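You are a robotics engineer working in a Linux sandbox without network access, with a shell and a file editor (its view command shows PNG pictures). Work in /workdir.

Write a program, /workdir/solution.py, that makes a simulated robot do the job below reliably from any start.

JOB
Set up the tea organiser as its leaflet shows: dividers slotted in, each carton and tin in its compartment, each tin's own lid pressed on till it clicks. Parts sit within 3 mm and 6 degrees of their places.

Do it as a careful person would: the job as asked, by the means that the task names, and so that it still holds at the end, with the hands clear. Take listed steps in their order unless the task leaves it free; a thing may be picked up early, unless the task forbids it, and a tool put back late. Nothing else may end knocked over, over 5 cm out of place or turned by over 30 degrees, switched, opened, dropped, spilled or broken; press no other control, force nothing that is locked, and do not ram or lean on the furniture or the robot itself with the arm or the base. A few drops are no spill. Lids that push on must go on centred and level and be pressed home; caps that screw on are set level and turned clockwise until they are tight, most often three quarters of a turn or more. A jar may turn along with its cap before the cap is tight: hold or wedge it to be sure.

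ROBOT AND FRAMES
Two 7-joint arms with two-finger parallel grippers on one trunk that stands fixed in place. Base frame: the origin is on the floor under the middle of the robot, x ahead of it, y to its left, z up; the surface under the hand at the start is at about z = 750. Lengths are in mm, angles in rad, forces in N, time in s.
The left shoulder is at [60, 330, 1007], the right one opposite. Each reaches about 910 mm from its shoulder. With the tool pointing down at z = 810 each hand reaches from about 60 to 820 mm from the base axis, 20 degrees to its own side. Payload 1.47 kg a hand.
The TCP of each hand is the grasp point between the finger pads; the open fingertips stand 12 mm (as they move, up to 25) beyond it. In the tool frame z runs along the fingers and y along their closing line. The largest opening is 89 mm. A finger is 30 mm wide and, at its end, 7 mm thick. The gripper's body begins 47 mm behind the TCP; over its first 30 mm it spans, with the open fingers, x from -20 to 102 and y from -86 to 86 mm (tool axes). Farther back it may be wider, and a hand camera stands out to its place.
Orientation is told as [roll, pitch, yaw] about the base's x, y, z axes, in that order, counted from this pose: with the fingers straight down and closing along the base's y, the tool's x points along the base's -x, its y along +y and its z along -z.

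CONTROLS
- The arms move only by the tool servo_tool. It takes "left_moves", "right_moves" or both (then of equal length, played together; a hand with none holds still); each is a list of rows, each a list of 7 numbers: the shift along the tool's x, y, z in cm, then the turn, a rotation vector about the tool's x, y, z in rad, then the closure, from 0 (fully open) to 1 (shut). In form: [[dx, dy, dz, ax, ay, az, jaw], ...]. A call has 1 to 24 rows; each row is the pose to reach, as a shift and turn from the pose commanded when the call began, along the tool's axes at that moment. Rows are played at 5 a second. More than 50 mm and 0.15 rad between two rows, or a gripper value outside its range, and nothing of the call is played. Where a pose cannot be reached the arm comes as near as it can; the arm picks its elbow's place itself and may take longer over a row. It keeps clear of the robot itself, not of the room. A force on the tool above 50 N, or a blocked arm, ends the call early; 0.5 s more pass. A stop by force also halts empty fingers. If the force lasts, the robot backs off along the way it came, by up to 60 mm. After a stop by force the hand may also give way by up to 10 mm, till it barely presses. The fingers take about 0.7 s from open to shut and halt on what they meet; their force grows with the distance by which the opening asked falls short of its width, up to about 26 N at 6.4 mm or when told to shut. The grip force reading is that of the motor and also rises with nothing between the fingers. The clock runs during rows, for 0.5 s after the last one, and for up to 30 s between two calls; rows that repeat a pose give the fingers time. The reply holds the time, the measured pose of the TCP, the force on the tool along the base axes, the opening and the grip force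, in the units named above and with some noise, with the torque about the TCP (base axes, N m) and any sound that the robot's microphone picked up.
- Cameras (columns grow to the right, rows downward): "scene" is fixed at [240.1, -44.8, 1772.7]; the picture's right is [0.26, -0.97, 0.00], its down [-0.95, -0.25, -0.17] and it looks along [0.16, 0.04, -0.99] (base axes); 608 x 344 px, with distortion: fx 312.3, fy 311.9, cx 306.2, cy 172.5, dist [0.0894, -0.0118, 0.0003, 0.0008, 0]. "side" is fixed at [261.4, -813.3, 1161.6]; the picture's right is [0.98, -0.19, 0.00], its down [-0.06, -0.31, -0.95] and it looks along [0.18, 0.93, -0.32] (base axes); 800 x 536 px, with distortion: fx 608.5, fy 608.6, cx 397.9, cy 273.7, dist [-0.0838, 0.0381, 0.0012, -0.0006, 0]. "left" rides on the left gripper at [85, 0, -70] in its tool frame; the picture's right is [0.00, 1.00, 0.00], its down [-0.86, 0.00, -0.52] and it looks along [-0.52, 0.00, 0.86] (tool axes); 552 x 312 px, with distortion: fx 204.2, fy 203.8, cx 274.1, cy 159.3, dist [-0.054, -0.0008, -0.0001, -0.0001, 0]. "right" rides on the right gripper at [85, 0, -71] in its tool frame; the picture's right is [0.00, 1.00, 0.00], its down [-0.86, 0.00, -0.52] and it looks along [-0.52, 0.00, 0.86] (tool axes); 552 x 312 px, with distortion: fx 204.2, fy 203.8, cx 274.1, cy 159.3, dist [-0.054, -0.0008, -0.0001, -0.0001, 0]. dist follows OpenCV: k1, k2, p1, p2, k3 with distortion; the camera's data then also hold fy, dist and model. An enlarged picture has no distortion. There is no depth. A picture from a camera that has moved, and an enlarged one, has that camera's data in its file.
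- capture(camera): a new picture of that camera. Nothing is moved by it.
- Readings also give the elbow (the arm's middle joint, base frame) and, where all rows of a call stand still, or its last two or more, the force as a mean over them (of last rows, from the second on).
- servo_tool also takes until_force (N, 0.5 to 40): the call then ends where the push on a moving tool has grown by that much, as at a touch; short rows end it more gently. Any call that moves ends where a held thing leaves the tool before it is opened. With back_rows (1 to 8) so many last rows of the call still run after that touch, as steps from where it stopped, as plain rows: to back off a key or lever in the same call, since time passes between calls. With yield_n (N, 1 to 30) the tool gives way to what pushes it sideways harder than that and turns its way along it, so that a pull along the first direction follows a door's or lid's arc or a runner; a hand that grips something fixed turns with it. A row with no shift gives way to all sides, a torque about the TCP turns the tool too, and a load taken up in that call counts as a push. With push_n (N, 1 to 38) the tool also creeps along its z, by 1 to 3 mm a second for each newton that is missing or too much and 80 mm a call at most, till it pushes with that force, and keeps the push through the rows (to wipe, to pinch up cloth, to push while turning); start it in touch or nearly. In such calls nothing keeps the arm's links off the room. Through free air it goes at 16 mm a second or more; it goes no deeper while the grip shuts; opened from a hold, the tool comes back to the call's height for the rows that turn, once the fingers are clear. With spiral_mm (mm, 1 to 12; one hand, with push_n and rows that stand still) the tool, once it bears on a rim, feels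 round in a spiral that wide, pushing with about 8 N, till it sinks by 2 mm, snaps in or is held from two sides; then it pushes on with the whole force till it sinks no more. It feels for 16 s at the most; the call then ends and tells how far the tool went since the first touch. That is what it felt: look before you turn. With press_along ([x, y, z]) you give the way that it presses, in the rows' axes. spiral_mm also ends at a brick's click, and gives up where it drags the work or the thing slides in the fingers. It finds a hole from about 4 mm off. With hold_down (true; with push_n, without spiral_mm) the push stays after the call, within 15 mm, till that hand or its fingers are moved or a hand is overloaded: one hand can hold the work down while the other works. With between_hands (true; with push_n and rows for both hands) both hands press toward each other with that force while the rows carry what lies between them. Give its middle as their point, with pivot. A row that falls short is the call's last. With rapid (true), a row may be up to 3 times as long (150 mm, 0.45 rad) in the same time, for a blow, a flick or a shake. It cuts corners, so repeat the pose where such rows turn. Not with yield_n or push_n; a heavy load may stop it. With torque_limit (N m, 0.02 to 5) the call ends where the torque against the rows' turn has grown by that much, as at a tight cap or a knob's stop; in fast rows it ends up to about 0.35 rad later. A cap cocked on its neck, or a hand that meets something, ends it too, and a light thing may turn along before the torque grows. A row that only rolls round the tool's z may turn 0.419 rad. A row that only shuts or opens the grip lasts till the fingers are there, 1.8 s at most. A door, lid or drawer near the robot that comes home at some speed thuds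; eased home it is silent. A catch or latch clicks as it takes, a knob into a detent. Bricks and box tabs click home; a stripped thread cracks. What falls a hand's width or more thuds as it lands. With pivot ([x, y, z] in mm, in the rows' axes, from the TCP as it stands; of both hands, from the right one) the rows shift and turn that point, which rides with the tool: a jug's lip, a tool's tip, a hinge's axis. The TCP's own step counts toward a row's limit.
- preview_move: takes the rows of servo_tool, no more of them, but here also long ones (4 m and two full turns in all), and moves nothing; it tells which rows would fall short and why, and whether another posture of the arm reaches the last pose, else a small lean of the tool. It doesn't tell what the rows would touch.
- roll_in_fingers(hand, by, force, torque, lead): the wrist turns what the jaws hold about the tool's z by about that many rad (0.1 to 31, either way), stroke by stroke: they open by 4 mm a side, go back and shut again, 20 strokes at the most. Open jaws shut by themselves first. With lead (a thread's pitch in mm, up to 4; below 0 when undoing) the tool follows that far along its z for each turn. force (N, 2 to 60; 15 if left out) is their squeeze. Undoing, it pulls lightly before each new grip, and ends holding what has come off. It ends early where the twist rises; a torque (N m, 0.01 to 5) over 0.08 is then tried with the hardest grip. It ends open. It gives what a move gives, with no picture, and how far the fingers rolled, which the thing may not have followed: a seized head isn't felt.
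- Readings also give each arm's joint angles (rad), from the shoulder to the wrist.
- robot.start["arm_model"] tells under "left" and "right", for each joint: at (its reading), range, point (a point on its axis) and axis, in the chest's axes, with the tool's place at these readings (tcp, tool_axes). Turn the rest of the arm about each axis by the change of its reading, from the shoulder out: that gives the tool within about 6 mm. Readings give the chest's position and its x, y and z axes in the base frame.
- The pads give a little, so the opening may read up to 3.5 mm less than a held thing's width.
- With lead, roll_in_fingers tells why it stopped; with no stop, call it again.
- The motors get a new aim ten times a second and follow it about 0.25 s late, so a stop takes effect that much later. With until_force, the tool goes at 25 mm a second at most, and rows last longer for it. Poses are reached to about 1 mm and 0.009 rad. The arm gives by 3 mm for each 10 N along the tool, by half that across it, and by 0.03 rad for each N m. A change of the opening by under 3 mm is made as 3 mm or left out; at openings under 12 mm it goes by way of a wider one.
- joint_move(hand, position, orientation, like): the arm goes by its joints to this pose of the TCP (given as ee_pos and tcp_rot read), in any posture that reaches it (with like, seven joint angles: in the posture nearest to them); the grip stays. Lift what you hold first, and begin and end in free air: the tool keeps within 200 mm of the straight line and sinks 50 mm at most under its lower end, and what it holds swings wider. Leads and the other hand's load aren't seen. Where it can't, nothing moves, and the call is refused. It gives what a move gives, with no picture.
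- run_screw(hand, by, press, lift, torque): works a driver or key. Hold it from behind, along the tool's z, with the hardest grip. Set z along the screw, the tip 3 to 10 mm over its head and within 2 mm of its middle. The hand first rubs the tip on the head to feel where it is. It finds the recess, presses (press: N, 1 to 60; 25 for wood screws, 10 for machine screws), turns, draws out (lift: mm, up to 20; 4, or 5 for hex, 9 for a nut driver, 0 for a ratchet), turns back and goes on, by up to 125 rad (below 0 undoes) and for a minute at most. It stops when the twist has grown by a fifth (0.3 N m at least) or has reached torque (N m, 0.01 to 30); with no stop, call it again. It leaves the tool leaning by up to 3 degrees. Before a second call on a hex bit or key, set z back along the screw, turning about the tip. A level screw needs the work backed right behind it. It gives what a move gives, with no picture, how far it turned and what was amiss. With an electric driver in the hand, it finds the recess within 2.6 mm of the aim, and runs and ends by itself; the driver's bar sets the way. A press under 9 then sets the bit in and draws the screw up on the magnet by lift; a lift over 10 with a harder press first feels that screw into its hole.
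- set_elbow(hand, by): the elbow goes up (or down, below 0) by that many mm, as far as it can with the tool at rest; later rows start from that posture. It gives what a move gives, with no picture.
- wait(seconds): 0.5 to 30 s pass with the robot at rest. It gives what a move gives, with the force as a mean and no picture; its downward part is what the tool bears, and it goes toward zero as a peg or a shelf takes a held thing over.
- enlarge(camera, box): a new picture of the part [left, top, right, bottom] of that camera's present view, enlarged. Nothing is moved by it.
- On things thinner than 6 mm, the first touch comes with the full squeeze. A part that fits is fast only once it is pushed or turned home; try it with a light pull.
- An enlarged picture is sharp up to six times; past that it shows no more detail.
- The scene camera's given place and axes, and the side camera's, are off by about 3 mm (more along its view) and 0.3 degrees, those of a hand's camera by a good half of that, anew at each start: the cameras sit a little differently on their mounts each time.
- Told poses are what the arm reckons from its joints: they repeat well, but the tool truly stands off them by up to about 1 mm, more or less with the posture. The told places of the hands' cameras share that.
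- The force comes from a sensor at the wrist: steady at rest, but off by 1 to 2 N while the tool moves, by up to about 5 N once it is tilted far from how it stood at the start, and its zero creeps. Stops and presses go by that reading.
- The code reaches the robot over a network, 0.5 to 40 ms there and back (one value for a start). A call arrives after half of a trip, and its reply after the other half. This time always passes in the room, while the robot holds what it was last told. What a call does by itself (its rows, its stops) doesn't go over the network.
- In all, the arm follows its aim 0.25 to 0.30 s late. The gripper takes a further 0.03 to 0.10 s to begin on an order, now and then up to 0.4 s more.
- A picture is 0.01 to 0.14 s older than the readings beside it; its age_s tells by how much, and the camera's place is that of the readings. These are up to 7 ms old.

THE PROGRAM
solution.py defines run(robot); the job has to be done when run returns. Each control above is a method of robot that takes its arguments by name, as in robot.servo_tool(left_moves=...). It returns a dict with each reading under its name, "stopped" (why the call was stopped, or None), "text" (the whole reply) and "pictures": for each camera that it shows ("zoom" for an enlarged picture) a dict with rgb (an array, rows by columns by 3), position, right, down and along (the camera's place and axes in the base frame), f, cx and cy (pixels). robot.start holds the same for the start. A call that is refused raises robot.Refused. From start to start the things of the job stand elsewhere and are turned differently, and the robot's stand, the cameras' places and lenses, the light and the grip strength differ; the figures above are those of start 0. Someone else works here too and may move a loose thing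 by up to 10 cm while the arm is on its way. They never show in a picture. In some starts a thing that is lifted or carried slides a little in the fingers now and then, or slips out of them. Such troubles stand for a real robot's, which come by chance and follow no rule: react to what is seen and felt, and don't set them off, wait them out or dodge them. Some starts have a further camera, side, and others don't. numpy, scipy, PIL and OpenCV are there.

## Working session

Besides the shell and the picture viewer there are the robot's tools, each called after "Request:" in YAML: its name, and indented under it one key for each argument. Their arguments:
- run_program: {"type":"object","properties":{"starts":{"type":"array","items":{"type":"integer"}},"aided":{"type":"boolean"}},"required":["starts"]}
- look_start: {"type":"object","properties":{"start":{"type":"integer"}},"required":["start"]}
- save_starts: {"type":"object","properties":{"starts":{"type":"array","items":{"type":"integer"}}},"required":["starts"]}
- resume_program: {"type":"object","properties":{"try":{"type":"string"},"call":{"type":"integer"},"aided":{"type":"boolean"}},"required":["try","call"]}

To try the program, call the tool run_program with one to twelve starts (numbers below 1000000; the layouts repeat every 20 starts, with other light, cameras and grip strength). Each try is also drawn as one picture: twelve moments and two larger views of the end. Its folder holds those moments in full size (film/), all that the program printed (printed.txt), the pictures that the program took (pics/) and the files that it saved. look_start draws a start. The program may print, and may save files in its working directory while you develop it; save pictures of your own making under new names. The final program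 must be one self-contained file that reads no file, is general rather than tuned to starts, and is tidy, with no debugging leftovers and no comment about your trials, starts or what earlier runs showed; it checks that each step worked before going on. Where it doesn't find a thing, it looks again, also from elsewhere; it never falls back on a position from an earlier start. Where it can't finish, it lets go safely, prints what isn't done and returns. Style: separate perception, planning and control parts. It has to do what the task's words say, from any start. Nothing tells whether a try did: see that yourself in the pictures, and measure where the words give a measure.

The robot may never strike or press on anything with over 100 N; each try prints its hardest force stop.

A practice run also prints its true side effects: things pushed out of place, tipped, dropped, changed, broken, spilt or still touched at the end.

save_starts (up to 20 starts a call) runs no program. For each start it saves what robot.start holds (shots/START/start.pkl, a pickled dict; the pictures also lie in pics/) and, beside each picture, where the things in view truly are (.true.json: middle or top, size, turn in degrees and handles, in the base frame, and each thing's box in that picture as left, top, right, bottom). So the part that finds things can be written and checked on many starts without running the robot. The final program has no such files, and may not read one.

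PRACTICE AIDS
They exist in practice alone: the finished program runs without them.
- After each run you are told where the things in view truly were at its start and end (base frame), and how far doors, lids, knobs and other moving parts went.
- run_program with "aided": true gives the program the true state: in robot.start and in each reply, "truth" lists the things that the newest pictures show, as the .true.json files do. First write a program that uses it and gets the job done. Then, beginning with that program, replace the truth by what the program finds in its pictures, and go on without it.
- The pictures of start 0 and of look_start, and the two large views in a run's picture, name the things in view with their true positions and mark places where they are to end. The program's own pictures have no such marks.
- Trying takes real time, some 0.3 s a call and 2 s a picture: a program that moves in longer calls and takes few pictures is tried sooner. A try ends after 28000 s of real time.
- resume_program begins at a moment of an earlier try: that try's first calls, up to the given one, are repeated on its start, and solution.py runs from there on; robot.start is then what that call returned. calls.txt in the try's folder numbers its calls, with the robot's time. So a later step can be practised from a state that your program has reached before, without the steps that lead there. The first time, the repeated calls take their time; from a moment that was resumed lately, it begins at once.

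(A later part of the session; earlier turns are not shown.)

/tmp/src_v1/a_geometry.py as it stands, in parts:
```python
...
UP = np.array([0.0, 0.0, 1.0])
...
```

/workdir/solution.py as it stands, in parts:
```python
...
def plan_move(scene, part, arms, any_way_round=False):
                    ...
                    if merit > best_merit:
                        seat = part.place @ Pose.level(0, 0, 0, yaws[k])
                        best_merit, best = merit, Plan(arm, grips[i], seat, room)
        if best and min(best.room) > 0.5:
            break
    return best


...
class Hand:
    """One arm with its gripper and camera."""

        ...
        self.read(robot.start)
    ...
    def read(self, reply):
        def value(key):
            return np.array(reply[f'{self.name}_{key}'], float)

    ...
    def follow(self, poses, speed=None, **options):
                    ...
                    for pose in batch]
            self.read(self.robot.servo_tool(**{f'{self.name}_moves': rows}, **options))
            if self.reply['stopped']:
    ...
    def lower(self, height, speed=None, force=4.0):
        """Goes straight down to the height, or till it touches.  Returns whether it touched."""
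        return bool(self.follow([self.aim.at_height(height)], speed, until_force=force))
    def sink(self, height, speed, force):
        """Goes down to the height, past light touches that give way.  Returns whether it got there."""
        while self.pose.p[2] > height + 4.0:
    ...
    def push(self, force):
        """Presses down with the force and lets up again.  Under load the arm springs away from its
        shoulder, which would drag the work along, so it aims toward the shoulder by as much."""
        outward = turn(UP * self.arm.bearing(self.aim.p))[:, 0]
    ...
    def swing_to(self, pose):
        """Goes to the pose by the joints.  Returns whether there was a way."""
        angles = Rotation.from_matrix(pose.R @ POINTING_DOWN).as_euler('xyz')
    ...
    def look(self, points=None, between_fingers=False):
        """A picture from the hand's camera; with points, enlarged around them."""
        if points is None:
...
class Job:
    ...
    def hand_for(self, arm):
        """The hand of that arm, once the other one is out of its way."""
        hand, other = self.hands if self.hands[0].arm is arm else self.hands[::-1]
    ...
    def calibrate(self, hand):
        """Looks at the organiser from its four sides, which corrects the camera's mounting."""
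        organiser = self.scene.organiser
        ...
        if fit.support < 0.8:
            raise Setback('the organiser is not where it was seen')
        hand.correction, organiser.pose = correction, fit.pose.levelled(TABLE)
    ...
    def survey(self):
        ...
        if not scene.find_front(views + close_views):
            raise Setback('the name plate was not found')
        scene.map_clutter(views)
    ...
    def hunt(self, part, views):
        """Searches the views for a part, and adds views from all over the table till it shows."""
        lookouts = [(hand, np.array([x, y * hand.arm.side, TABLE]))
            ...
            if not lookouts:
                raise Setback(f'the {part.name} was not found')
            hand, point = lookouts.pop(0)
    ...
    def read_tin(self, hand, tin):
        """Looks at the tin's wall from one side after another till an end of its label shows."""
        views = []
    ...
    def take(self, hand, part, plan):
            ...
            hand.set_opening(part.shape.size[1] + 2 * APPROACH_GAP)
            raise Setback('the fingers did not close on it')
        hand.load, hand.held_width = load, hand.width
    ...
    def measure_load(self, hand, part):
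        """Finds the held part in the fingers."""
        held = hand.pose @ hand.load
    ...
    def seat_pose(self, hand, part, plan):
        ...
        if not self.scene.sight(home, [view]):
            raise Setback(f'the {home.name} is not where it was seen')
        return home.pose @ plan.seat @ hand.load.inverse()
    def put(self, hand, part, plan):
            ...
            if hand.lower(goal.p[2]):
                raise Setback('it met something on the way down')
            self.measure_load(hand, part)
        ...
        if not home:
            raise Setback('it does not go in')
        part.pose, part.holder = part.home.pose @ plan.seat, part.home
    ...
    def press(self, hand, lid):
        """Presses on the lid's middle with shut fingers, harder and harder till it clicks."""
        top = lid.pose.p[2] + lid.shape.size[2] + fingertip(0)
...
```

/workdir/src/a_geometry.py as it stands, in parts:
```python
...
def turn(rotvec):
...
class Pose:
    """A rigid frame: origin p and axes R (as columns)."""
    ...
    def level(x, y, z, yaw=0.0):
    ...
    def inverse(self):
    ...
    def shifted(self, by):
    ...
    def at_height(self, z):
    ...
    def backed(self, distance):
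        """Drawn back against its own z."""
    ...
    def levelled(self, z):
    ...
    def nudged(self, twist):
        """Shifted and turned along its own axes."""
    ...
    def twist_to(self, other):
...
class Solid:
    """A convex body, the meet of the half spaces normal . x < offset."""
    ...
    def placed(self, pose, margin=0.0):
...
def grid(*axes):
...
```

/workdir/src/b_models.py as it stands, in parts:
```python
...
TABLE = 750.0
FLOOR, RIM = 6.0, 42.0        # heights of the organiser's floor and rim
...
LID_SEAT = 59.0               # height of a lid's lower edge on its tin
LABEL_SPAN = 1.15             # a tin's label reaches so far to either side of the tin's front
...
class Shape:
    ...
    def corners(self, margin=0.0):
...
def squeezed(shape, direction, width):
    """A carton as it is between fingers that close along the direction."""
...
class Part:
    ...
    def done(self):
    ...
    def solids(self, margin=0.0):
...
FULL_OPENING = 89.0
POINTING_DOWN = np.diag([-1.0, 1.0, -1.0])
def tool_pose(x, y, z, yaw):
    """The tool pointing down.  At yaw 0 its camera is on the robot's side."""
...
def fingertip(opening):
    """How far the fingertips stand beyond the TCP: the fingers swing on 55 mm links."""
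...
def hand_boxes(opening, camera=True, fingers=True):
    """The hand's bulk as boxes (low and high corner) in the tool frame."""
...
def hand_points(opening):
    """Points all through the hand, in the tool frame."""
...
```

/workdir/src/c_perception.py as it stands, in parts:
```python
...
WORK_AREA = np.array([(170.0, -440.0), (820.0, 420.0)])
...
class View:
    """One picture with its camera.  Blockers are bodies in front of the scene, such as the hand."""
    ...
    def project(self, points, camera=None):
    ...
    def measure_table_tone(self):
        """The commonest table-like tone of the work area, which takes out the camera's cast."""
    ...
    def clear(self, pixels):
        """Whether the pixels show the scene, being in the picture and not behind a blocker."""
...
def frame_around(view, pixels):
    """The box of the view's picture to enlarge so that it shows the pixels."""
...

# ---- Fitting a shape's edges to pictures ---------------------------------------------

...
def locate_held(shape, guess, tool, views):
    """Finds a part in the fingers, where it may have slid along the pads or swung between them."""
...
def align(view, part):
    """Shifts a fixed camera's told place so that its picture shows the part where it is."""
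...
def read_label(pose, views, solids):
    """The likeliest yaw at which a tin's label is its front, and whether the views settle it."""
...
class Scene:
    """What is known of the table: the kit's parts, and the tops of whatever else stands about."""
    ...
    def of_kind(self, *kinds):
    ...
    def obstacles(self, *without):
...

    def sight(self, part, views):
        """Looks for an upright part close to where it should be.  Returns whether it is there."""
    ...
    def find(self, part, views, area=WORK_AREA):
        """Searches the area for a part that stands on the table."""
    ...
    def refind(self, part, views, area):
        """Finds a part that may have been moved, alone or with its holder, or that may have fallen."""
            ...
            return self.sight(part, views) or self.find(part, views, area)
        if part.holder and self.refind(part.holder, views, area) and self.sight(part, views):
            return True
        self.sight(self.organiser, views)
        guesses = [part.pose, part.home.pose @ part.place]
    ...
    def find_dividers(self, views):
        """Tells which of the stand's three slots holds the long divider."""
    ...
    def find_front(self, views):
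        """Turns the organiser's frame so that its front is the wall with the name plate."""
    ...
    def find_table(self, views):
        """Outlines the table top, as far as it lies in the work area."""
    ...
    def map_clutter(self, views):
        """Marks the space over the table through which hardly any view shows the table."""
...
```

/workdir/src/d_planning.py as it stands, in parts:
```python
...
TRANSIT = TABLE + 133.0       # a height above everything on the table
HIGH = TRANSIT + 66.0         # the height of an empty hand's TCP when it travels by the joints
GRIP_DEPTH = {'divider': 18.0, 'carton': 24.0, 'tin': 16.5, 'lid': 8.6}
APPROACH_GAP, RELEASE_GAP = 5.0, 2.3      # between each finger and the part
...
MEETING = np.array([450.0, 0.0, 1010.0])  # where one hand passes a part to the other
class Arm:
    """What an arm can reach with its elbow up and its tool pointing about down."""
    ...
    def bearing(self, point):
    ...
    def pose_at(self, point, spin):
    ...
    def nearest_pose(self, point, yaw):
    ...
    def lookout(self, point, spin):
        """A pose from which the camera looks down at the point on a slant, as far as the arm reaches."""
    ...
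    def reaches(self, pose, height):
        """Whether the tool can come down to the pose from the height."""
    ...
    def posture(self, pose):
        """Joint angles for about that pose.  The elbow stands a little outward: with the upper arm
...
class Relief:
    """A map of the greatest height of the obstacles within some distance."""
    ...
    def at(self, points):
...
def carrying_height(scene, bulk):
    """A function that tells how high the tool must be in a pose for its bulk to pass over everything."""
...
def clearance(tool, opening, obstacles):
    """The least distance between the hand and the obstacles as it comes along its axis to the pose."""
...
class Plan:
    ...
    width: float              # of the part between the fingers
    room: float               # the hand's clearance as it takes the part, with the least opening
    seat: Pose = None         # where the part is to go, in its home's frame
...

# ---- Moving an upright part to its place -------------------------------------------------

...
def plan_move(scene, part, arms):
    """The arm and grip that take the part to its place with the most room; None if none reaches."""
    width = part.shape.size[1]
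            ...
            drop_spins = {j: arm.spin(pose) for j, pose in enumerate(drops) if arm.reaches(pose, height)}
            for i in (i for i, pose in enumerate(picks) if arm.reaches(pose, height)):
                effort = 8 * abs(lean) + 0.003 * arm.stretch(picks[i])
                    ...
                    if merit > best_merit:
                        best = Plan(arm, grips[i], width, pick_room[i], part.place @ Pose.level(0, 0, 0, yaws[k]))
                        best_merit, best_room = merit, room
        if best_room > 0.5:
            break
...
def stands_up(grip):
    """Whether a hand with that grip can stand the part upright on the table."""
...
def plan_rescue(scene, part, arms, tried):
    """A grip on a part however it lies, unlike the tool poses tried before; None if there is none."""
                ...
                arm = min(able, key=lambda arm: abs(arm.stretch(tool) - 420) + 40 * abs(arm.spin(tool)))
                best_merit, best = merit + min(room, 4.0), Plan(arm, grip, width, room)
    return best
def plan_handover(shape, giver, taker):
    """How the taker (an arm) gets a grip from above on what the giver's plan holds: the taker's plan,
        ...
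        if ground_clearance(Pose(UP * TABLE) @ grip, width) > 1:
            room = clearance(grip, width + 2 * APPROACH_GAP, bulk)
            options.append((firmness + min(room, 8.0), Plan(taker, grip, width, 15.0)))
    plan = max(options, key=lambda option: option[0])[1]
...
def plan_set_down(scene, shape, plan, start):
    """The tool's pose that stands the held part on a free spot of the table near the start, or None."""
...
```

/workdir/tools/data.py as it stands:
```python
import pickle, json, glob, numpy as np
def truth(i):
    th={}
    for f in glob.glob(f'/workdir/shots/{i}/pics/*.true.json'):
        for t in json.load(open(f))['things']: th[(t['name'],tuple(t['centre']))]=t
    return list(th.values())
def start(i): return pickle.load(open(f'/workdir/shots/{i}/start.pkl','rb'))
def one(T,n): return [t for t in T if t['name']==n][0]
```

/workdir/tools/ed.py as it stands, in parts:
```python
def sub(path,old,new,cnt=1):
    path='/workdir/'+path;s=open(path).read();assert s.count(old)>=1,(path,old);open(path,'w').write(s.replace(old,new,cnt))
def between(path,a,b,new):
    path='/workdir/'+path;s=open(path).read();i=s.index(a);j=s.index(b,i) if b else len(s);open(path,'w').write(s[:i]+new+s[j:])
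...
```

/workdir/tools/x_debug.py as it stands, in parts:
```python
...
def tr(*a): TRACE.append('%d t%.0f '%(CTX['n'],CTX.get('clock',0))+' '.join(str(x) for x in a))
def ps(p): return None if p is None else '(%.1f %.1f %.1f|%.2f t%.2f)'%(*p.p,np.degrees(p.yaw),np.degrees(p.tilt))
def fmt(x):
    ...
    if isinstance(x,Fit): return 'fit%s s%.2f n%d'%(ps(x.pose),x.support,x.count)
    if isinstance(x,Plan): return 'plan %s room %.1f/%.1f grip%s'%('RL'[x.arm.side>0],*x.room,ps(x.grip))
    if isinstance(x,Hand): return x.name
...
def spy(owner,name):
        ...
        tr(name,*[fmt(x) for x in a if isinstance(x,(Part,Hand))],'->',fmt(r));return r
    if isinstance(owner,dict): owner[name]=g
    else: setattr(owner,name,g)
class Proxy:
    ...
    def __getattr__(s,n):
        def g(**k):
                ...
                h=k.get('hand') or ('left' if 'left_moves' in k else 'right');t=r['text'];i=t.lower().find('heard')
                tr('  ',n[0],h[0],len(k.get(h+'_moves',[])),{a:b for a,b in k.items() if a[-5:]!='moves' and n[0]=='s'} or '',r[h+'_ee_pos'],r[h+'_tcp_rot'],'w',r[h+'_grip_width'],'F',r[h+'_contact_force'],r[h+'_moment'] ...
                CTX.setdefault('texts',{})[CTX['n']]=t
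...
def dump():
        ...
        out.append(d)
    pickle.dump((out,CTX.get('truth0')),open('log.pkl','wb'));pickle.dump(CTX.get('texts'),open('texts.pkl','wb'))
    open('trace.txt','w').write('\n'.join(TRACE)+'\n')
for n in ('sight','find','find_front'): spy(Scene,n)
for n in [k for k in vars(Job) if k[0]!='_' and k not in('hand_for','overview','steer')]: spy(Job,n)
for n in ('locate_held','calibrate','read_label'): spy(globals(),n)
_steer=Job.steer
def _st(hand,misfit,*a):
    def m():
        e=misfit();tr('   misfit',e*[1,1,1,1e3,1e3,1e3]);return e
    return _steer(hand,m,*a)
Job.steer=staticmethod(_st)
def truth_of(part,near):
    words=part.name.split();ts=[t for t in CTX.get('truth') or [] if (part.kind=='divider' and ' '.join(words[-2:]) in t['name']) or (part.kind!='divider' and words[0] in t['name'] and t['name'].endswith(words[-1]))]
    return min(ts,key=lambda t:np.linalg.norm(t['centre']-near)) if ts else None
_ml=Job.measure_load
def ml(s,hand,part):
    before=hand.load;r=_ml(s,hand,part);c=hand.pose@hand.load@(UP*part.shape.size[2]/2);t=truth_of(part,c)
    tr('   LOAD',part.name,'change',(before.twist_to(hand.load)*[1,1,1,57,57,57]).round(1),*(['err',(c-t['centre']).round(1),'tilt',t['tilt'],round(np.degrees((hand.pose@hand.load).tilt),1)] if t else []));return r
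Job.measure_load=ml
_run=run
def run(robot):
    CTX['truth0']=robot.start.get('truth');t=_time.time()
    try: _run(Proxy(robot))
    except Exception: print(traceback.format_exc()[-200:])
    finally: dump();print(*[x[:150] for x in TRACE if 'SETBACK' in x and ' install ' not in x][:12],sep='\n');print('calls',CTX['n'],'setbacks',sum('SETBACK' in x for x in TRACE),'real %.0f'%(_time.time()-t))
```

```bash
cd /workdir/tools && python3 - <<'E'
from ed import *
between(D,"    tall = scene.clutter[","def clearance",'''    tall = scene.clutter[scene.clutter[:, 2] > TABLE + 35] * (1, 1, 0) + UP * (TRANSIT - 20)
    parts, clutter = Relief(scene.obstacles(), 15.0), Relief(tall, 25.0)

    def least_height(pose):
        points = pose @ bulk
        under = np.maximum(parts.at(points), clutter.at(points)).clip(min=TABLE + RIM)
        return pose.p[2] + (under + 20 - points[:, 2]).max()

    return least_height


''')
E
cat > /workdir/src/e_control.py <<'E'
from d_planning import *
# ======================================================================================
# Control
# ======================================================================================

ROWS_PER_SECOND, MAX_ROWS = 5, 24
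EMPTY_PACE, LOADED_PACE = (210.0, 0.7), (75.0, 0.45)      # mm/s and rad/s


class Setback(Exception):
    """A move did not work as planned."""


class Hand:
    """One arm with its gripper and camera."""

    def __init__(self, robot, name):
        self.robot, self.name = robot, name
        self.arm = Arm(1 if name == 'left' else -1)
        self.clicks = 0                            # how many have been heard during its moves
        self.read(robot.start)
        self.aim = self.pose                       # the commanded pose, which the rows count from
        self.opening = FULL_OPENING
        self.part, self.load = None, None          # the part that it took, and its pose in the tool frame
        self.held_width = 0.0
        self.parked = False
        self.correction = np.zeros(6)
        self.table_tone = None
        self.start_view = View(robot.start['pictures'][name])
        self.mount = self.pose.inverse() @ self.start_view.told

    # ---- Sensing ------------------------------------------------------------------------

    def read(self, reply):
        def value(key):
            return np.array(reply[f'{self.name}_{key}'], float)

        axes = Rotation.from_euler('xyz', value('tcp_rot')).as_matrix() @ POINTING_DOWN
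        self.pose, self.width = Pose(value('ee_pos'), axes), float(value('grip_width'))
        self.clicks += 'snap' in reply.get('text', '')

    @property
    def holding(self):
        return self.part is not None and self.width > self.held_width - 2.5

    def near(self, pose):
        return np.abs(pose.twist_to(self.pose) * [1, 1, 1, 100, 100, 100]).max() < 2.0

    def bulk(self):
        """Points all through the hand and over what it holds, in the tool frame."""
        points = hand_points(self.width)
        return np.vstack([points, self.load @ self.part.shape.points]) if self.part else points

    def look(self, points=None, at_load=False):
        """A picture from the hand's camera; with points, enlarged around them."""
        if points is None:
            picture = self.robot.capture(camera=self.name)['pictures'][self.name]
        else:
            box = frame_around(self.start_view, self.start_view.project(points, self.pose @ self.mount))
            picture = self.robot.enlarge(camera=self.name, box=box)['pictures']['zoom']
        boxes = hand_boxes(self.width, camera=False, fingers=not (at_load and self.part.kind == 'divider'))
        blockers = [Solid.box(*box).placed(self.pose, 1.0) for box in boxes]
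        if self.part and not at_load:
            blockers += [solid.placed(self.pose @ self.load, 0.7) for solid in self.part.shape.solids]
        return View(picture, self.pose @ self.mount, self.correction, blockers, self.table_tone)

    # ---- Moving through free air --------------------------------------------------------

    def follow(self, poses, speed=None, **options):
        """Goes through the poses in straight lines.  Returns whether a force stopped it."""
        pace = LOADED_PACE if self.part else EMPTY_PACE
        waypoints, last = [], self.aim
        for pose in poses:
            twist = last.twist_to(pose)
            seconds = max(np.linalg.norm(twist[:3]) / (speed or pace[0]), np.linalg.norm(twist[3:]) / pace[1])
            count = int(seconds * ROWS_PER_SECOND) + 1
            waypoints += [last.nudged(twist * k / count) for k in range(1, count + 1)]
            last = pose
        closure = float(np.clip(1 - self.opening / FULL_OPENING, 0, 1))
        self.parked = False
        while waypoints:
            batch, waypoints = waypoints[:MAX_ROWS], waypoints[MAX_ROWS:]
            rows = [[*map(float, self.aim.twist_to(pose) * [0.1, 0.1, 0.1, 1, 1, 1]), closure] for pose in batch]
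            reply = self.robot.servo_tool(**{f'{self.name}_moves': rows}, **options)
            self.read(reply)
            self.aim = self.pose if reply['stopped'] or 'out of reach' in reply['text'] else batch[-1]
            if 'left the tool' in (reply['stopped'] or ''):
                self.held_width = np.inf
            if self.part and not self.holding:
                raise Setback('it slipped out of the fingers')
            if reply['stopped']:
                return True
        return False

    def move(self, *poses):
        if self.follow([*poses, poses[-1]]):
            raise Setback(f'the {self.name} arm met something')

    def rise(self, height):
        if self.aim.p[2] < height - 1:
            self.move(self.aim.at_height(height))

    def swing_to(self, pose):
        """Goes to the pose by the joints.  Returns whether there was a way."""
        angles = Rotation.from_matrix(pose.R @ POINTING_DOWN).as_euler('xyz')
        try:
            self.read(self.robot.joint_move(hand=self.name, position=pose.p.tolist(),
                                            orientation=angles.tolist(), like=self.arm.posture(pose)))
        except self.robot.Refused:
            return False
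        self.aim, self.parked = pose if self.near(pose) else self.pose, False
        if self.part and not self.holding:
            raise Setback('it slipped out of the fingers')
        return True

    def safe_height(self, pose):
        """The height from which the hand may go by the joints, when it is turned like the pose."""
        return HIGH + max(0.0, -(self.bulk() @ pose.R[2]).min() - 26)

    def travel(self, goal):
        """Goes over everything on the table to the pose, or to a safe height above it."""
        self.rise(self.safe_height(self.aim))
        goal = goal.at_height(max(goal.p[2], self.safe_height(goal)))
        if not self.swing_to(goal):
            self.move(*self.arm.route(self.aim, goal, self.safe_height))

    def carry(self, goal, scene):
        """Takes the load to above the pose, no higher than what stands under its way calls for."""
        route = self.arm.route(self.aim, goal, carrying_height(scene, self.bulk()))
        self.move(route[0], *route)
        if not self.near(route[-1]):
            self.travel(route[-1])
            self.move(route[-1])

    def park(self):
        if not self.parked:
            self.travel(self.arm.pose_at(self.arm.rest, self.arm.spin(self.aim)))
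        self.parked = True

    def steer(self, misfit, tolerance, lever=60.0):
        """Corrects the pose till misfit(), a twist, leaves all within lever of the TCP within tolerance.
        The arm ignores small steps, so each correction backs off first in what is to change."""
        tries = np.zeros(2)
        while True:
            error = misfit()
            off = np.array([abs(error[:3] * (1, 1, 0.3)).max(), lever * abs(error[3:] * (0.2, 0.2, 1)).max()])
            needed = off >= tolerance * (1 + tries / 12)
            if not needed.any():
                return
            if tries.max() >= 10:
                raise Setback(f'the {self.name} hand does not come to its aim')
            gains = needed * np.where(off > 1.0, 1.0, np.maximum(1 / (tries + 1.5), 0.35))
            tries += needed
            goal = self.aim.nudged(error * np.repeat(gains, 3))
            self.move(goal.nudged(np.array([0, 0, -5.0 * needed[0], 0, 0, 0.04 * needed[1]])), goal)

    # ---- Moving into touch --------------------------------------------------------------

    def lower(self, height, speed=None, force=4.0):
        """Goes straight down to the height, or till it touches.  Returns whether it touched."""
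        return self.follow([self.aim.at_height(height)], speed, until_force=force)

    def sink(self, height, speed, force):
        """Goes down to the height, past light touches that give way.  Returns whether it got there."""
        while self.pose.p[2] > height + 4.0:
            before = self.pose.p[2]
            self.lower(height, speed, force)
            if self.pose.p[2] > before - 0.7:
                return False
        return True

    def push(self, force):
        """Presses down with the force and lets up again.  Under load the arm springs away from its
        shoulder, which would drag the work along, so it aims toward the shoulder by as much."""
        outward = turn(UP * self.arm.bearing(self.aim.p))[:, 0]
        self.follow([self.aim.shifted(-30 * (UP + 0.3 * outward))], 12, until_force=force)

    # ---- Gripping -----------------------------------------------------------------------

    def set_opening(self, opening):
        self.opening = float(np.clip(opening, 0, FULL_OPENING))
        self.follow([self.aim] * 2)

    def grasp(self, part, pose, plan):
        """Comes along the tool's axis at the part, which is at the pose, and closes on it."""
        goal, start = pose @ plan.grip, self.aim
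        self.steer(lambda: self.pose.twist_to(goal) * (1, 1, 0, 1, 1, 1), 0.6)
        left = self.pose.twist_to(goal)[2]
        if self.follow([self.aim.backed(-left)], until_force=4.0):
            short = self.pose.twist_to(goal)[2] > 3.0
            self.move(start if short else self.aim.backed(0.8))
            if short:
                raise Setback('the fingers met something on their way')
        load = self.pose.inverse() @ pose
        self.set_opening(0)
        if not -3.5 < self.width - plan.width < 2.5 or self.width < 1.0:
            self.set_opening(plan.opening)
            self.move(start)
            raise Setback('the fingers did not close on it')
        self.part, self.load, self.held_width = part, load, self.width

    def release(self, width, gap=RELEASE_GAP):
        """Opens the fingers by the gap beyond the width.  Returns where the part then should be."""
        pose = self.pose @ self.load
        self.part, self.load = None, None
        self.set_opening(max(width + 2 * gap, 14))
        return pose
E
cat > /workdir/src/f_job.py <<'E'
from e_control import *
# ======================================================================================
# The job
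# ======================================================================================

MOVES_PER_PART = 24
HOVER = {'divider': RIM - FLOOR + 3.0, 'carton': RIM - FLOOR + 10.0, 'tin': RIM - FLOOR + 10.0,
         'lid': TRANSIT - TABLE - FLOOR - LID_SEAT}       # how high over its seat a part is lined up


def around(part, margin):
    return part.pose @ part.shape.corners(margin)


class Job:
    def __init__(self, robot):
        self.robot, self.scene = robot, Scene()
        self.hands = [Hand(robot, 'right'), Hand(robot, 'left')]
        self.arms = [hand.arm for hand in self.hands]
        self.plan = None          # by which the part in hand was taken
        self.tried = []           # the tool poses of grips on fallen parts
        self.moves = dict.fromkeys(self.scene.parts, 0)

    def hand_of(self, arm):
        return self.hands[self.arms.index(arm)]

    def other(self, hand):
        return self.hands[1 - self.hands.index(hand)]

    def hand_for(self, arm):
        """The hand of that arm, once the other one is out of its way."""
        hand = self.hand_of(arm)
        self.other(hand).park()
        return hand

    def hand_near(self, point):
        """The hand that holds a part, else the one that is best placed to look at the point."""
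        def effort(hand):
            return np.linalg.norm(point - hand.arm.shoulder) + 150 * hand.parked - 1000 * bool(hand.part)

        return self.hand_for(min(self.hands, key=effort).arm)

    # ---- The first look at the table ----------------------------------------------------

    def overview(self):
        """Views of the whole table, by camera: from the scene's, and from two places for each hand."""
        for hand in self.hands:
            hand.park()
        whole = View(self.robot.start['pictures']['scene'])
        box = frame_around(whole, whole.project(grid((210, 760), (-360, 330), [TABLE + 30]).reshape(-1, 3)))
        views = {None: [View(self.robot.enlarge(camera='scene', box=box)['pictures']['zoom'])]}
        for hand in self.hands:
            side, views[hand] = hand.arm.side, []
            self.hand_for(hand.arm)
            for pose in (tool_pose(470, 270 * side, 1060, -side * np.pi / 2), tool_pose(275, 110 * side, 1060, 0)):
                hand.travel(pose)
                views[hand].append(hand.look())
        for hand, taken in views.items():
            for view in taken:
                view.table_tone = view.measure_table_tone()
            if hand:
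                hand.table_tone = taken[-1].table_tone
        return views

    def calibrate(self, hand):
        """Looks at the organiser from its four sides, which corrects the camera's mounting."""
        organiser = self.scene.organiser
        self.hand_for(hand.arm)
        yaws = organiser.pose.yaw + np.arange(4) * np.pi / 2
        poses = [hand.arm.nearest_pose(tool_pose(*organiser.pose.p[:2], TABLE + 175, yaw) @ (40, 0, 0), yaw)
                 for yaw in yaws]
        views = []
        for pose in sorted(poses, key=hand.arm.spin, reverse=hand.arm.spin(hand.aim) > 0):
            hand.travel(pose)
            hand.move(pose)
            views.append(hand.look(around(organiser, 4)))
        correction, fit = calibrate(organiser.shape, organiser.pose, views, ())
        if fit.support < 0.8:
            raise Setback('the organiser is not where it was seen')
        hand.correction, organiser.pose = correction, fit.pose.levelled(TABLE)
        return views

    def hunt(self, part, views):
        """Searches the views for a part, and adds views from all over the table till it shows."""
        lookouts = [(arm, np.array([x, y * arm.side, TABLE])) for x, y in ((640, 150), (380, 260)) for arm in self.arms]
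        while not self.scene.find(part, views):
            if not lookouts:
                raise Setback(f'the {part.name} was not found')
            arm, point = lookouts.pop(0)
            views += self.look_around(self.hand_for(arm), point)

    def survey(self):
        """Finds all parts and whatever else stands on the table."""
        scene = self.scene
        for part in scene.parts:
            part.pose = None
        taken = self.overview()
        views = sum(taken.values(), [])
        scene.find_table(views)
        self.hunt(scene.organiser, views)
        close_views = []
        for hand in self.hands[::-1]:
            close_views += self.calibrate(hand)
            for view in taken[hand]:
                view.camera = view.told.nudged(hand.correction)
        align(taken[None][0], scene.organiser)
        for part in sorted(scene.of_kind('stand', 'lid', 'tin', 'carton'), key=lambda part: part.colour == 'white'):
            self.hunt(part, views)
        scene.find_dividers(views)
        if not scene.find_front(views + close_views):
            raise Setback('the name plate was not found')
        scene.map_clutter(views)

    # ---- Keeping track of the parts -----------------------------------------------------

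    @staticmethod
    def look_around(hand, point, half_width=150):
        """Views of the table around the point, from three sides."""
        frame = point * (1, 1, 0) + grid(*[(-half_width, half_width)] * 2, [TABLE + 30]).reshape(-1, 3)
        if not hand.part:
            hand.rise(HIGH)
            hand.set_opening(FULL_OPENING)
        views = []
        for spin in np.array([2.1, 0.0, -2.1]) * np.sign(hand.arm.spin(hand.aim) or 1):
            hand.travel(hand.arm.lookout(point, spin))
            views.append(hand.look(frame))
        return views

    def look_for(self, part):
        """Finds a part that has been moved or has fallen: near its last place, else on the whole table."""
        point = part.pose @ part.shape.middle
        views = self.look_around(self.hand_near(point), point)
        if not self.scene.refind(part, views, point[:2] + [[-130], [130]]):
            if not self.scene.refind(part, views + sum(self.overview().values(), []), WORK_AREA):
                raise Setback('it is nowhere to be seen')
            raise Setback('it is far from where it was')
        part.doubted = False

    def watch(self, hand, part):
        """Takes a close look at a part, which has to be about where it is expected."""
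        expected, view = around(part, 0), hand.look(around(part, 10))
        if not self.scene.sight(part, [view]) or np.linalg.norm(around(part, 0) - expected, axis=1).max() > 6:
            part.doubted = True
            raise Setback('it is not where it was seen')
        return view

    def read_tin(self, hand, tin):
        """Looks at the tin's wall from one side after another till an end of its label shows."""
        views = []
        while not tin.label_read:
            views.append(self.watch(hand, tin))
            yaw, certain = read_label(tin.pose, views, self.scene.solids(tin))
            tin.pose, tin.label_read = Pose.level(*tin.pose.p, yaw), certain or len(views) > 4
            if not tin.label_read:
                rays = [(view.camera.p - tin.pose.p)[:2] for view in views]
                sides = [hand.arm.nearest_pose(tin.pose.p, yaw + np.pi / 2 + end * LABEL_SPAN) for end in (-1, 1)]
                hand.travel(min(sides, key=lambda pose: max(pose.R[:2, 0] @ ray for ray in rays)))

    def inspect(self, parts):
        """Looks at the organiser from all round, and at each of the parts in it."""
        organiser = self.scene.organiser
        views = self.look_around(self.hand_near(organiser.pose.p), organiser.pose.p, 110)
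        if not self.scene.sight(organiser, views):
            self.look_for(organiser)
        for part in parts:
            if part.kind != 'tin' or not part.closed:
                part.doubted = not self.scene.sight(part, views)

    # ---- Taking an upright part to its place --------------------------------------------

    def take(self, hand, part, plan):
        hand.grasp(part, part.pose, plan)
        self.plan, part.pose, part.holder = plan, None, None

    def let_go(self, hand):
        """Opens the hand and lifts it clear.  Where its part has come to rest has yet to be seen."""
        part = hand.part
        part.pose, part.doubted = hand.release(self.plan.width), True
        hand.rise(hand.safe_height(hand.aim))

    @staticmethod
    def measure_load(hand):
        """Finds the held part in the fingers."""
        shape, held = hand.part.shape, hand.pose @ hand.load
        if shape.kind == 'divider':
            frames = [hand.pose @ grid(xs, (-y, y), (5, 9)).reshape(-1, 3) for xs, y in (((-100, -30), 8), ((60, 100), 12))]
        else:
            frames = [held @ shape.corners(8)]
        if shape.kind == 'carton':
            shape = squeezed(shape, hand.load.R[1], hand.width)
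        fit = locate_held(shape, held, hand.pose, [hand.look(frame, at_load=True) for frame in frames])
        if fit.support > 0.5:
            hand.load = hand.pose.inverse() @ fit.pose

    def seat_pose(self, hand):
        """The pose of the tool with its part in the seat."""
        return hand.part.home.pose @ self.plan.seat @ hand.load.inverse()

    def sighted_seat_pose(self, hand):
        """The same, after a new look at the part's home."""
        home = hand.part.home
        if not self.scene.sight(home, [hand.look(around(home, 5))]):
            self.look_for(home)
            raise Setback(f'the {home.name} is not where it was seen')
        return self.seat_pose(hand)

    def put(self, hand):
        """Carries the held part home, lines it up by eye and lowers it till it rests in its seat."""
        kind, above = hand.part.kind, UP * HOVER[hand.part.kind]
        hand.carry(self.seat_pose(hand).shifted(above), self.scene)
        self.measure_load(hand)
        goal = self.sighted_seat_pose(hand).shifted(above)
        if hand.pose.p[2] > goal.p[2] + 8:
            hand.steer(lambda: hand.pose.twist_to(goal.at_height(hand.pose.p[2])), 1.0)
            if hand.lower(goal.p[2]):
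                raise Setback('it met something on the way down')
            self.measure_load(hand)
        hand.steer(lambda: hand.pose.twist_to(self.sighted_seat_pose(hand).shifted(above)),
                   {'divider': 0.25, 'lid': 0.45}.get(kind, 0.7), hand.part.shape.size[0] / 2)
        seated = self.seat_pose(hand).p[2]
        if kind == 'divider':
            hand.sink(seated - 2, 7, 4.0)
        elif not hand.lower(seated + 10, 10 if kind == 'lid' else None):
            hand.lower(seated - 8, 6, 3.0)
        if hand.pose.p[2] > seated + (2 if kind == 'divider' else 4):
            raise Setback('it does not go in')

    def press(self, hand, lid):
        """Presses on the lid's middle with shut fingers, harder and harder till it clicks."""
        top, clicks = lid.pose.p[2] + lid.shape.size[2] + fingertip(0), hand.clicks
        hand.rise(top + 12)
        hand.set_opening(0)
        hand.move(tool_pose(*lid.pose.p[:2], top + 12, hand.aim.yaw))
        hand.lower(top - 8, 10, 3.0)
        for force in (26, 33, 40):
            hand.push(force)
            if hand.clicks > clicks:
                self.scene.close(lid)
                return

    def bring_home(self, part, plan):
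        hand = self.hand_for(plan.arm)
        hand.travel(part.pose @ plan.grip)
        if part.kind == 'tin' and not part.label_read:
            return self.read_tin(hand, part)
        self.watch(hand, part)
        hand.set_opening(plan.opening)
        hand.lower((part.pose @ plan.grip).p[2] + GRIP_DEPTH[part.kind] + 10)
        self.watch(hand, part)
        self.take(hand, part, plan)
        try:
            self.put(hand)
        except Setback:
            if not hand.holding:
                raise
            self.put(hand)
        hand.release(plan.width)
        part.pose, part.holder, part.doubted = part.home.pose @ plan.seat, part.home, True
        if part.kind == 'lid' and not part.closed:
            self.press(hand, part)
        hand.rise(HIGH)
        part.doubted = not self.scene.sight(part, [hand.look(around(part, 8))])

    # ---- Standing up a part that has fallen ---------------------------------------------

    def rescue(self, part):
        """Takes a part however it lies."""
        plan = plan_rescue(self.scene, part, self.arms, self.tried)
        part.doubted = True
        if plan is None:
            raise Setback('the fingers cannot get at it')
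        hand, goal = self.hand_for(plan.arm), part.pose @ plan.grip
        self.tried.append(goal)
        start = goal.backed(45)
        hand.travel(start)
        hand.set_opening(plan.opening)
        hand.move(start.at_height(max(start.p[2], TRANSIT + 30)))
        if hand.lower(start.p[2]):
            raise Setback('the hand met something on the way down')
        self.take(hand, part, plan)

    def hand_over(self, giver):
        """Passes the held part to the other hand, which grips it from the part's top."""
        part, taker = giver.part, self.other(giver)
        plan, offers = plan_handover(part.shape, self.plan, taker.arm)
        giver.rise(giver.safe_height(giver.aim))
        taker.set_opening(plan.opening + 2 * APPROACH_GAP)
        for offer in offers:
            waiting = [(offer @ grip).backed(90) for grip in (plan.grip, self.plan.grip)]
            if taker.swing_to(waiting[0]) and giver.swing_to(waiting[1]):
                break
        else:
            raise Setback('the hands cannot meet')
        giver.move(offer @ self.plan.grip)
        taker.move((offer @ plan.grip).backed(40))
        try:
            taker.grasp(part, giver.pose @ giver.load, plan)
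            giver.release(self.plan.width, APPROACH_GAP)
            self.plan = plan
        finally:
            empty, end = (taker, waiting[0]) if giver.part else (giver, waiting[1])
            empty.move(end)
            empty.park()
        taker.travel(taker.arm.pose_at(MEETING, taker.arm.spin(taker.aim)))

    def set_down(self, hand):
        """Stands the held part on a free spot of the table."""
        goal = plan_set_down(self.scene, hand.part.shape, self.plan, hand.pose)
        if goal is None:
            raise Setback('there is no room to set it down')
        hand.carry(goal, self.scene)
        if not hand.lower(goal.p[2] + 12):
            hand.lower(goal.p[2] - 6, 8, 5.0)
        self.let_go(hand)

    # ---- The order of work --------------------------------------------------------------

    def next_move(self, part):
        """Does what the part needs next."""
        hand = next((hand for hand in self.hands if hand.part), None)
        if hand and not hand.holding:
            self.let_go(hand)
        elif hand:
            self.set_down(hand) if stands_up(self.plan.grip) else self.hand_over(hand)
        elif part.doubted:
            self.look_for(part)
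        else:
            plan = plan_move(self.scene, part, self.arms) if part.upright else None
            self.bring_home(part, plan) if plan and plan.room > 0 else self.rescue(part)

    def finish(self, parts):
        """Works on the parts in their order till all are done."""
        trouble = 'it does not stay in its place'
        while not all(part.done for part in parts):
            part = next(part for part in parts if not part.done)
            self.moves[part] += 1
            if self.moves[part] > MOVES_PER_PART:
                raise Setback(f'{part.name}: {trouble}')
            try:
                self.next_move(part)
            except Setback as setback:
                trouble = setback

    def work(self):
        try:
            self.survey()
        except Setback:
            self.survey()
        parts = []
        for step in self.scene.steps:
            parts += step
            while not all(part.done for part in parts):
                self.finish(parts)
                self.inspect(parts)

    def stand_back(self):
        """Puts down whatever is still held, and takes the hands out of the way."""
        for hand in sorted(self.hands, key=lambda hand: hand.part is None):
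            with suppress(Setback):
                if hand.holding and stands_up(self.plan.grip):
                    self.set_down(hand)
            with suppress(Setback):
                if hand.holding:
                    hand.lower(TABLE)
            with suppress(Setback):
                if hand.part:
                    self.let_go(hand)
                hand.park()


def run(robot):
    job = Job(robot)
    try:
        job.work()
    except Setback as setback:
        left = [part.name for step in job.scene.steps for part in step if not part.done]
        print(f'Stopped ({setback}). Not done: {", ".join(left) or "the last check"}.')
    job.stand_back()
E
cd /workdir/tools && python3 - <<'E'
from ed import *
sub(C,"    def sight(self, part, views):",'''    def close(self, lid):
        """Once a lid has clicked, it and its tin are one part, which is known by the lid."""
        tin = lid.home
        lid.closed = tin.closed = True
        lid.home = lid.holder = tin.home
        lid.place = tin.place @ lid.place

    def sight(self, part, views):''')
E
```

```text
(no output)
```

```bash
cd /workdir/tools && python3 - <<'E'
from ed import *
sub(E,"        self.held_width = 0.0\n","        self.least_width = 0.0                     # any less between the fingers, and the part is gone\n")
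sub(E,"self.width > self.held_width - 2.5","self.width > self.least_width")
sub(E,"self.held_width = np.inf","self.least_width = np.inf")
sub(E,"self.part, self.load, self.held_width = part, load, self.width","self.part, self.load, self.least_width = part, load, self.width / 2")
between(E,"    def sink(","    def push",'''    def sink(self, height):
        """Goes slowly down to about the height, past light touches that give way."""
        before = np.inf
        while height + 2.0 < self.pose.p[2] < before - 0.7:
            before = self.pose.p[2]
            self.lower(height - 2.0, 7)

''')
sub(F,"hand.sink(seated - 2, 7, 4.0)","hand.sink(seated)")
between(D,"    room: float ","# ---- Moving an upright",'''    gap: float                # between each finger and the part, as the hand comes at it
    seat: Pose = None         # where the part is to go, in its home's frame

    @property
    def opening(self):
        return self.width + 2 * self.gap


def gap_for(room):
    """The gap that lets the fingers pass midway between the part and what stands next to it."""
    return np.clip((RELEASE_GAP + room) / 2, RELEASE_GAP, APPROACH_GAP)


''')
sub(D,'''                        best = Plan(arm, grips[i], width, pick_room[i], part.place @ Pose.level(0, 0, 0, yaws[k]))
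                        best_merit, best_room = merit, room
''','''                        seat = part.place @ Pose.level(0, 0, 0, yaws[k])
                        best_merit, best_room = merit, room
                        best = Plan(arm, grips[i], width, gap_for(pick_room[i]), seat)
''')
sub(D,"for i in (i for i, pose in enumerate(picks) if arm.reaches(pose, height)):","for i in (i for i, pose in enumerate(picks) if pick_room[i] > 0 and arm.reaches(pose, height)):")
sub(D,"with the most room; None if none reaches.","with the most room; None if there is none.")
sub(D,"Plan(arm, grip, width, room)","Plan(arm, grip, width, gap_for(room))")
sub(D,'''            room = clearance(grip, width + 2 * APPROACH_GAP, bulk)
            options.append((firmness + min(room, 8.0), Plan(taker, grip, width, 15.0)))''','''            plan = Plan(taker, grip, width, 2 * APPROACH_GAP)
            options.append((firmness + min(clearance(grip, plan.opening, bulk), 8.0), plan))''')
sub(F,"taker.set_opening(plan.opening + 2 * APPROACH_GAP)","taker.set_opening(plan.opening)")
sub(F,"if taker.swing_to(waiting[0]) and giver.swing_to(waiting[1]):","if giver.swing_to(waiting[1]) and taker.swing_to(waiting[0]):")
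sub(F,"if plan and plan.room > 0 else","if plan else")
sub(F,"        hand.move(start.at_height(max(start.p[2], TRANSIT + 30)))\n","")
sub(F,"            if not hand.holding:\n                raise\n","            if not hand.holding or (part.home.kind == 'tin' and not part.home.done):\n                raise\n")
sub(F,"            if part.kind != 'tin' or not part.closed:\n","            hidden = part.closed if part.kind == 'tin' else part.kind == 'divider' != parts[-1].kind\n            if not hidden:\n")
sub(C,'''        if part.holder and self.refind(part.holder, views, area) and self.sight(part, views):
            return True
''','''        base = part.holder and (part.holder.holder or part.holder)
        if base and self.refind(base, views, area) and self.sight(part, views):
            return True
''')
# debug
s=open('/workdir/'+X).read()
s=s.replace("'plan %s room %.1f/%.1f grip%s'%('RL'[x.arm.side>0],*x.room,ps(x.grip))","'plan %s w%.0f gap %.1f grip%s dir%s'%('RL'[x.arm.side>0],x.width,x.gap,ps(x.grip),x.grip.R[:,2])")
s=s.replace("'(%.1f %.1f %.1f|%.2f t%.2f)'%(*p.p,np.degrees(p.yaw),np.degrees(p.tilt))","'(%.1f %.1f %.1f|%.1f t%.1f)'%(*p.p,np.degrees(p.yaw),np.degrees(np.arccos(np.clip(p.R[2,2],-1,1))))")
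s=s.replace("""    if isinstance(owner,dict): owner[name]=g
    else: setattr(owner,name,g)""","""    if isinstance(owner,dict): owner[name]=g
    else: setattr(owner,name,staticmethod(g) if isinstance(vars(owner)[name],staticmethod) else g)""")
i=s.index("for n in ('sight','find','find_front')");j=s.index("def truth_of")
s=s[:i]+'''for n in ('sight','find','find_front'): spy(Scene,n)
for n in [k for k in vars(Job) if k[0]!='_' and k not in('hand_for','hand_of','other','hand_near','overview','seat_pose','sighted_seat_pose','next_move','measure_load','finish','work')]: spy(Job,n)
for n in ('locate_held','calibrate','read_label','plan_move','plan_rescue','plan_set_down','plan_handover'): spy(globals(),n)
_steer=Hand.steer
def _st(hand,misfit,*a):
    def m():
        e=misfit();tr('   misfit',e*[1,1,1,1e3,1e3,1e3]);return e
    return _steer(hand,m,*a)
Hand.steer=_st
_nm=Job.next_move
def nm(s,part):
    try: return _nm(s,part)
    except Setback as e: tr('MOVE FAILED',part.name,e);raise
Job.next_move=nm
_rf=Scene.refind
def rf(s,part,views,area):
    pk=lambda p:p and (p.p,p.R)
    case=dict(calls=[v.call for v in views],part=part.name,area=area,poses={q.name:pk(q.pose) for q in s.parts},holders={q.name:q.holder and q.holder.name for q in s.parts},table=(s.table.normals,s.table.offsets),clutter=s.clutter,truth=CTX.get('truth'))
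    t0=_time.process_time();r=_rf(s,part,views,area);c=part.pose@part.shape.middle;t=truth_of(part,c)
    tr('REFIND',fmt(part),r,'in',part.holder and part.holder.name,'%.0fs'%(_time.process_time()-t0),*(['err',(c-t['centre']).round(1),'true',t['centre'],t.get('yaw'),t.get('tilt')] if t else []))
    case['found']=pk(part.pose) if r else None;CTX.setdefault('cases',[]).append(case);return r
Scene.refind=rf
'''+s[j:]
i=s.index("_ml=Job.measure_load");j=s.index("_run=run")
s=s[:i]+'''_ml=Job.measure_load
def ml(hand):
    part=hand.part;before=hand.load;r=_ml(hand);c=hand.pose@hand.load@part.shape.middle;t=truth_of(part,c)
    tr('   LOAD',part.name,'change',(before.twist_to(hand.load)*[1,1,1,57,57,57]).round(1),*(['err',(c-t['centre']).round(1),'tilt',t['tilt'],round(np.degrees((hand.pose@hand.load).tilt),1)] if t else []));return r
Job.measure_load=staticmethod(ml)
'''+s[j:]
s=s.replace("pickle.dump(CTX.get('texts'),open('texts.pkl','wb'))","pickle.dump(CTX.get('texts'),open('texts.pkl','wb'));pickle.dump(CTX.get('cases'),open('cases.pkl','wb'))")
s=s.replace("print(*[x[:150] for x in TRACE if 'SETBACK' in x and ' install ' not in x][:12],sep='\\n');print('calls',CTX['n'],'setbacks',sum('SETBACK' in x for x in TRACE),","print(*[x[:130] for x in TRACE if 'FAILED' in x][:8],sep='\\n');print('calls',CTX['n'],'setbacks',sum('FAILED' in x for x in TRACE),")
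s=s.replace("traceback.format_exc()[-200:]","traceback.format_exc()[-400:]")
open('/workdir/'+X,'w').write(s)
E
cd .. && cat tools/t_plan.py && grep -h "w [0-9]" runs/022_start11/trace.txt | awk '{for(i=1;i<=NF;i++) if($i=="w") printf "%s ",$(i+1)}' | cut -c1-1500
```

```text
import sys,time;sys.path.insert(0,'/workdir/tools')
from logs import *
from d_planning import *
from t_survey import tname
import data
arms=[Arm(-1),Arm(1)]
for i in range(20):
    T=data.truth(i);S=Scene();t0=time.time()
    sh=sorted([t for t in T if t['name']=='short divider'],key=lambda t:-t['centre'][0])
    for p in S.parts:
        if p.kind=='stand': p.pose=tpose(sh[0]).at_height(750)
        elif 'short' in p.name: p.pose=tpose(sh[p.name[0]=='r'])
        else: p.pose=tpose(th(T,tname(p)))
    S.clutter=np.vstack([np.array([*t['centre'][:2],0])+circle(t['size'][0]/2,t['foot_top_z'][1],48) for t in T if 'cup' in t['name']]+[grid([S.organiser.pose.p[0]+225],np.arange(-150,250,5.),[834]).reshape(-1,3)])
    out=[]
    for p in S.parts[2:]:
        pl=plan_move(S,p,arms)
        if pl is None: out.append(p.name+' NONE');p.pose=p.home.pose@p.place;continue
        out.append('%s%d/%d%s'%('RL'[pl.arm.side>0],*np.floor(pl.room),'' if pl.grip.tilt<0.01 else '(%.2f)'%pl.grip.tilt))
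        p.pose=p.home.pose@pl.seat
    print(i,' '.join(out),round(time.time()-t0,1))
88.8 88.8 88.8 88.8 88.8 88.8 88.8 88.8 88.8 88.8 88.8 88.8 88.8 88.8 88.8 88.8 88.8 88.8 88.8 88.8 88.8 88.8 88.8 88.8 88.8 88.8 88.8 88.8 88.8 88.8 88.8 88.8 88.8 88.8 14.8 14.8 14.8 14.8 4.8 4.8 4.8 4.8 4.8 4.8 4.8 4.8 13.9 13.9 13.9 13.9 13.9 13.9 4.8 4.8 4.8 4.8 4.8 4.8 4.8 4.8 4.8 13.9 13.9 13.9 13.9 13.9 13.9 5.2 4.8 4.8 4.8 4.8 4.8 4.8 4.8 13.9 13.9 13.9 61.6 61.6 61.6 61.6 50.4 50.4 50.4 50.4 50.4 50.4 56.4 56.4 56.4 62.4 62.4 62.4 51.1 51.1 51.1 51.1 51.1 51.1 56.4 56.4 56.4 62.4 62.4 62.4 62.4 50.4 50.4 50.4 50.4 49.9 49.9 49.9 49.9 56.4 56.4 56.4 88.8 88.8 61.9 61.9 61.9 61.9 61.9 51.1 51.1 51.1 51.1 51.1 51.1 51.1 56.9 56.9 56.9 56.9 56.9 56.9 61.9 61.9 61.9 61.9 61.9 51.6 51.6 51.6 51.6 51.6 51.6 56.4 56.4 56.4 56.4 56.4 62.4 62.4 62.4 51.6 51.6 51.6 51.6 51.6 51.6 51.6 55.9 55.9 55.9 65.2 65.2 65.2 65.2 65.2 65.2 54.8 54.8 54.8 54.8 54.8 54.8 59.5 59.5 0.0 0.0 0.0 0.0 0.0 0.0 56.4 65.2 65.2 65.2 65.2 65.2 54.0 54.0 54.0 54.0 54.0 54.0 59.2 59.2 0.0 0.0 0.0 0.0 0.0 0.0 65.2 65.2 65.2 65.2 65.2 54.4 54.4 54.4 54.4 54.4 54.4 54.4 54.4 59.5 59.5 0.0 0.0 0.0 0.0 0.0 0.0 
```

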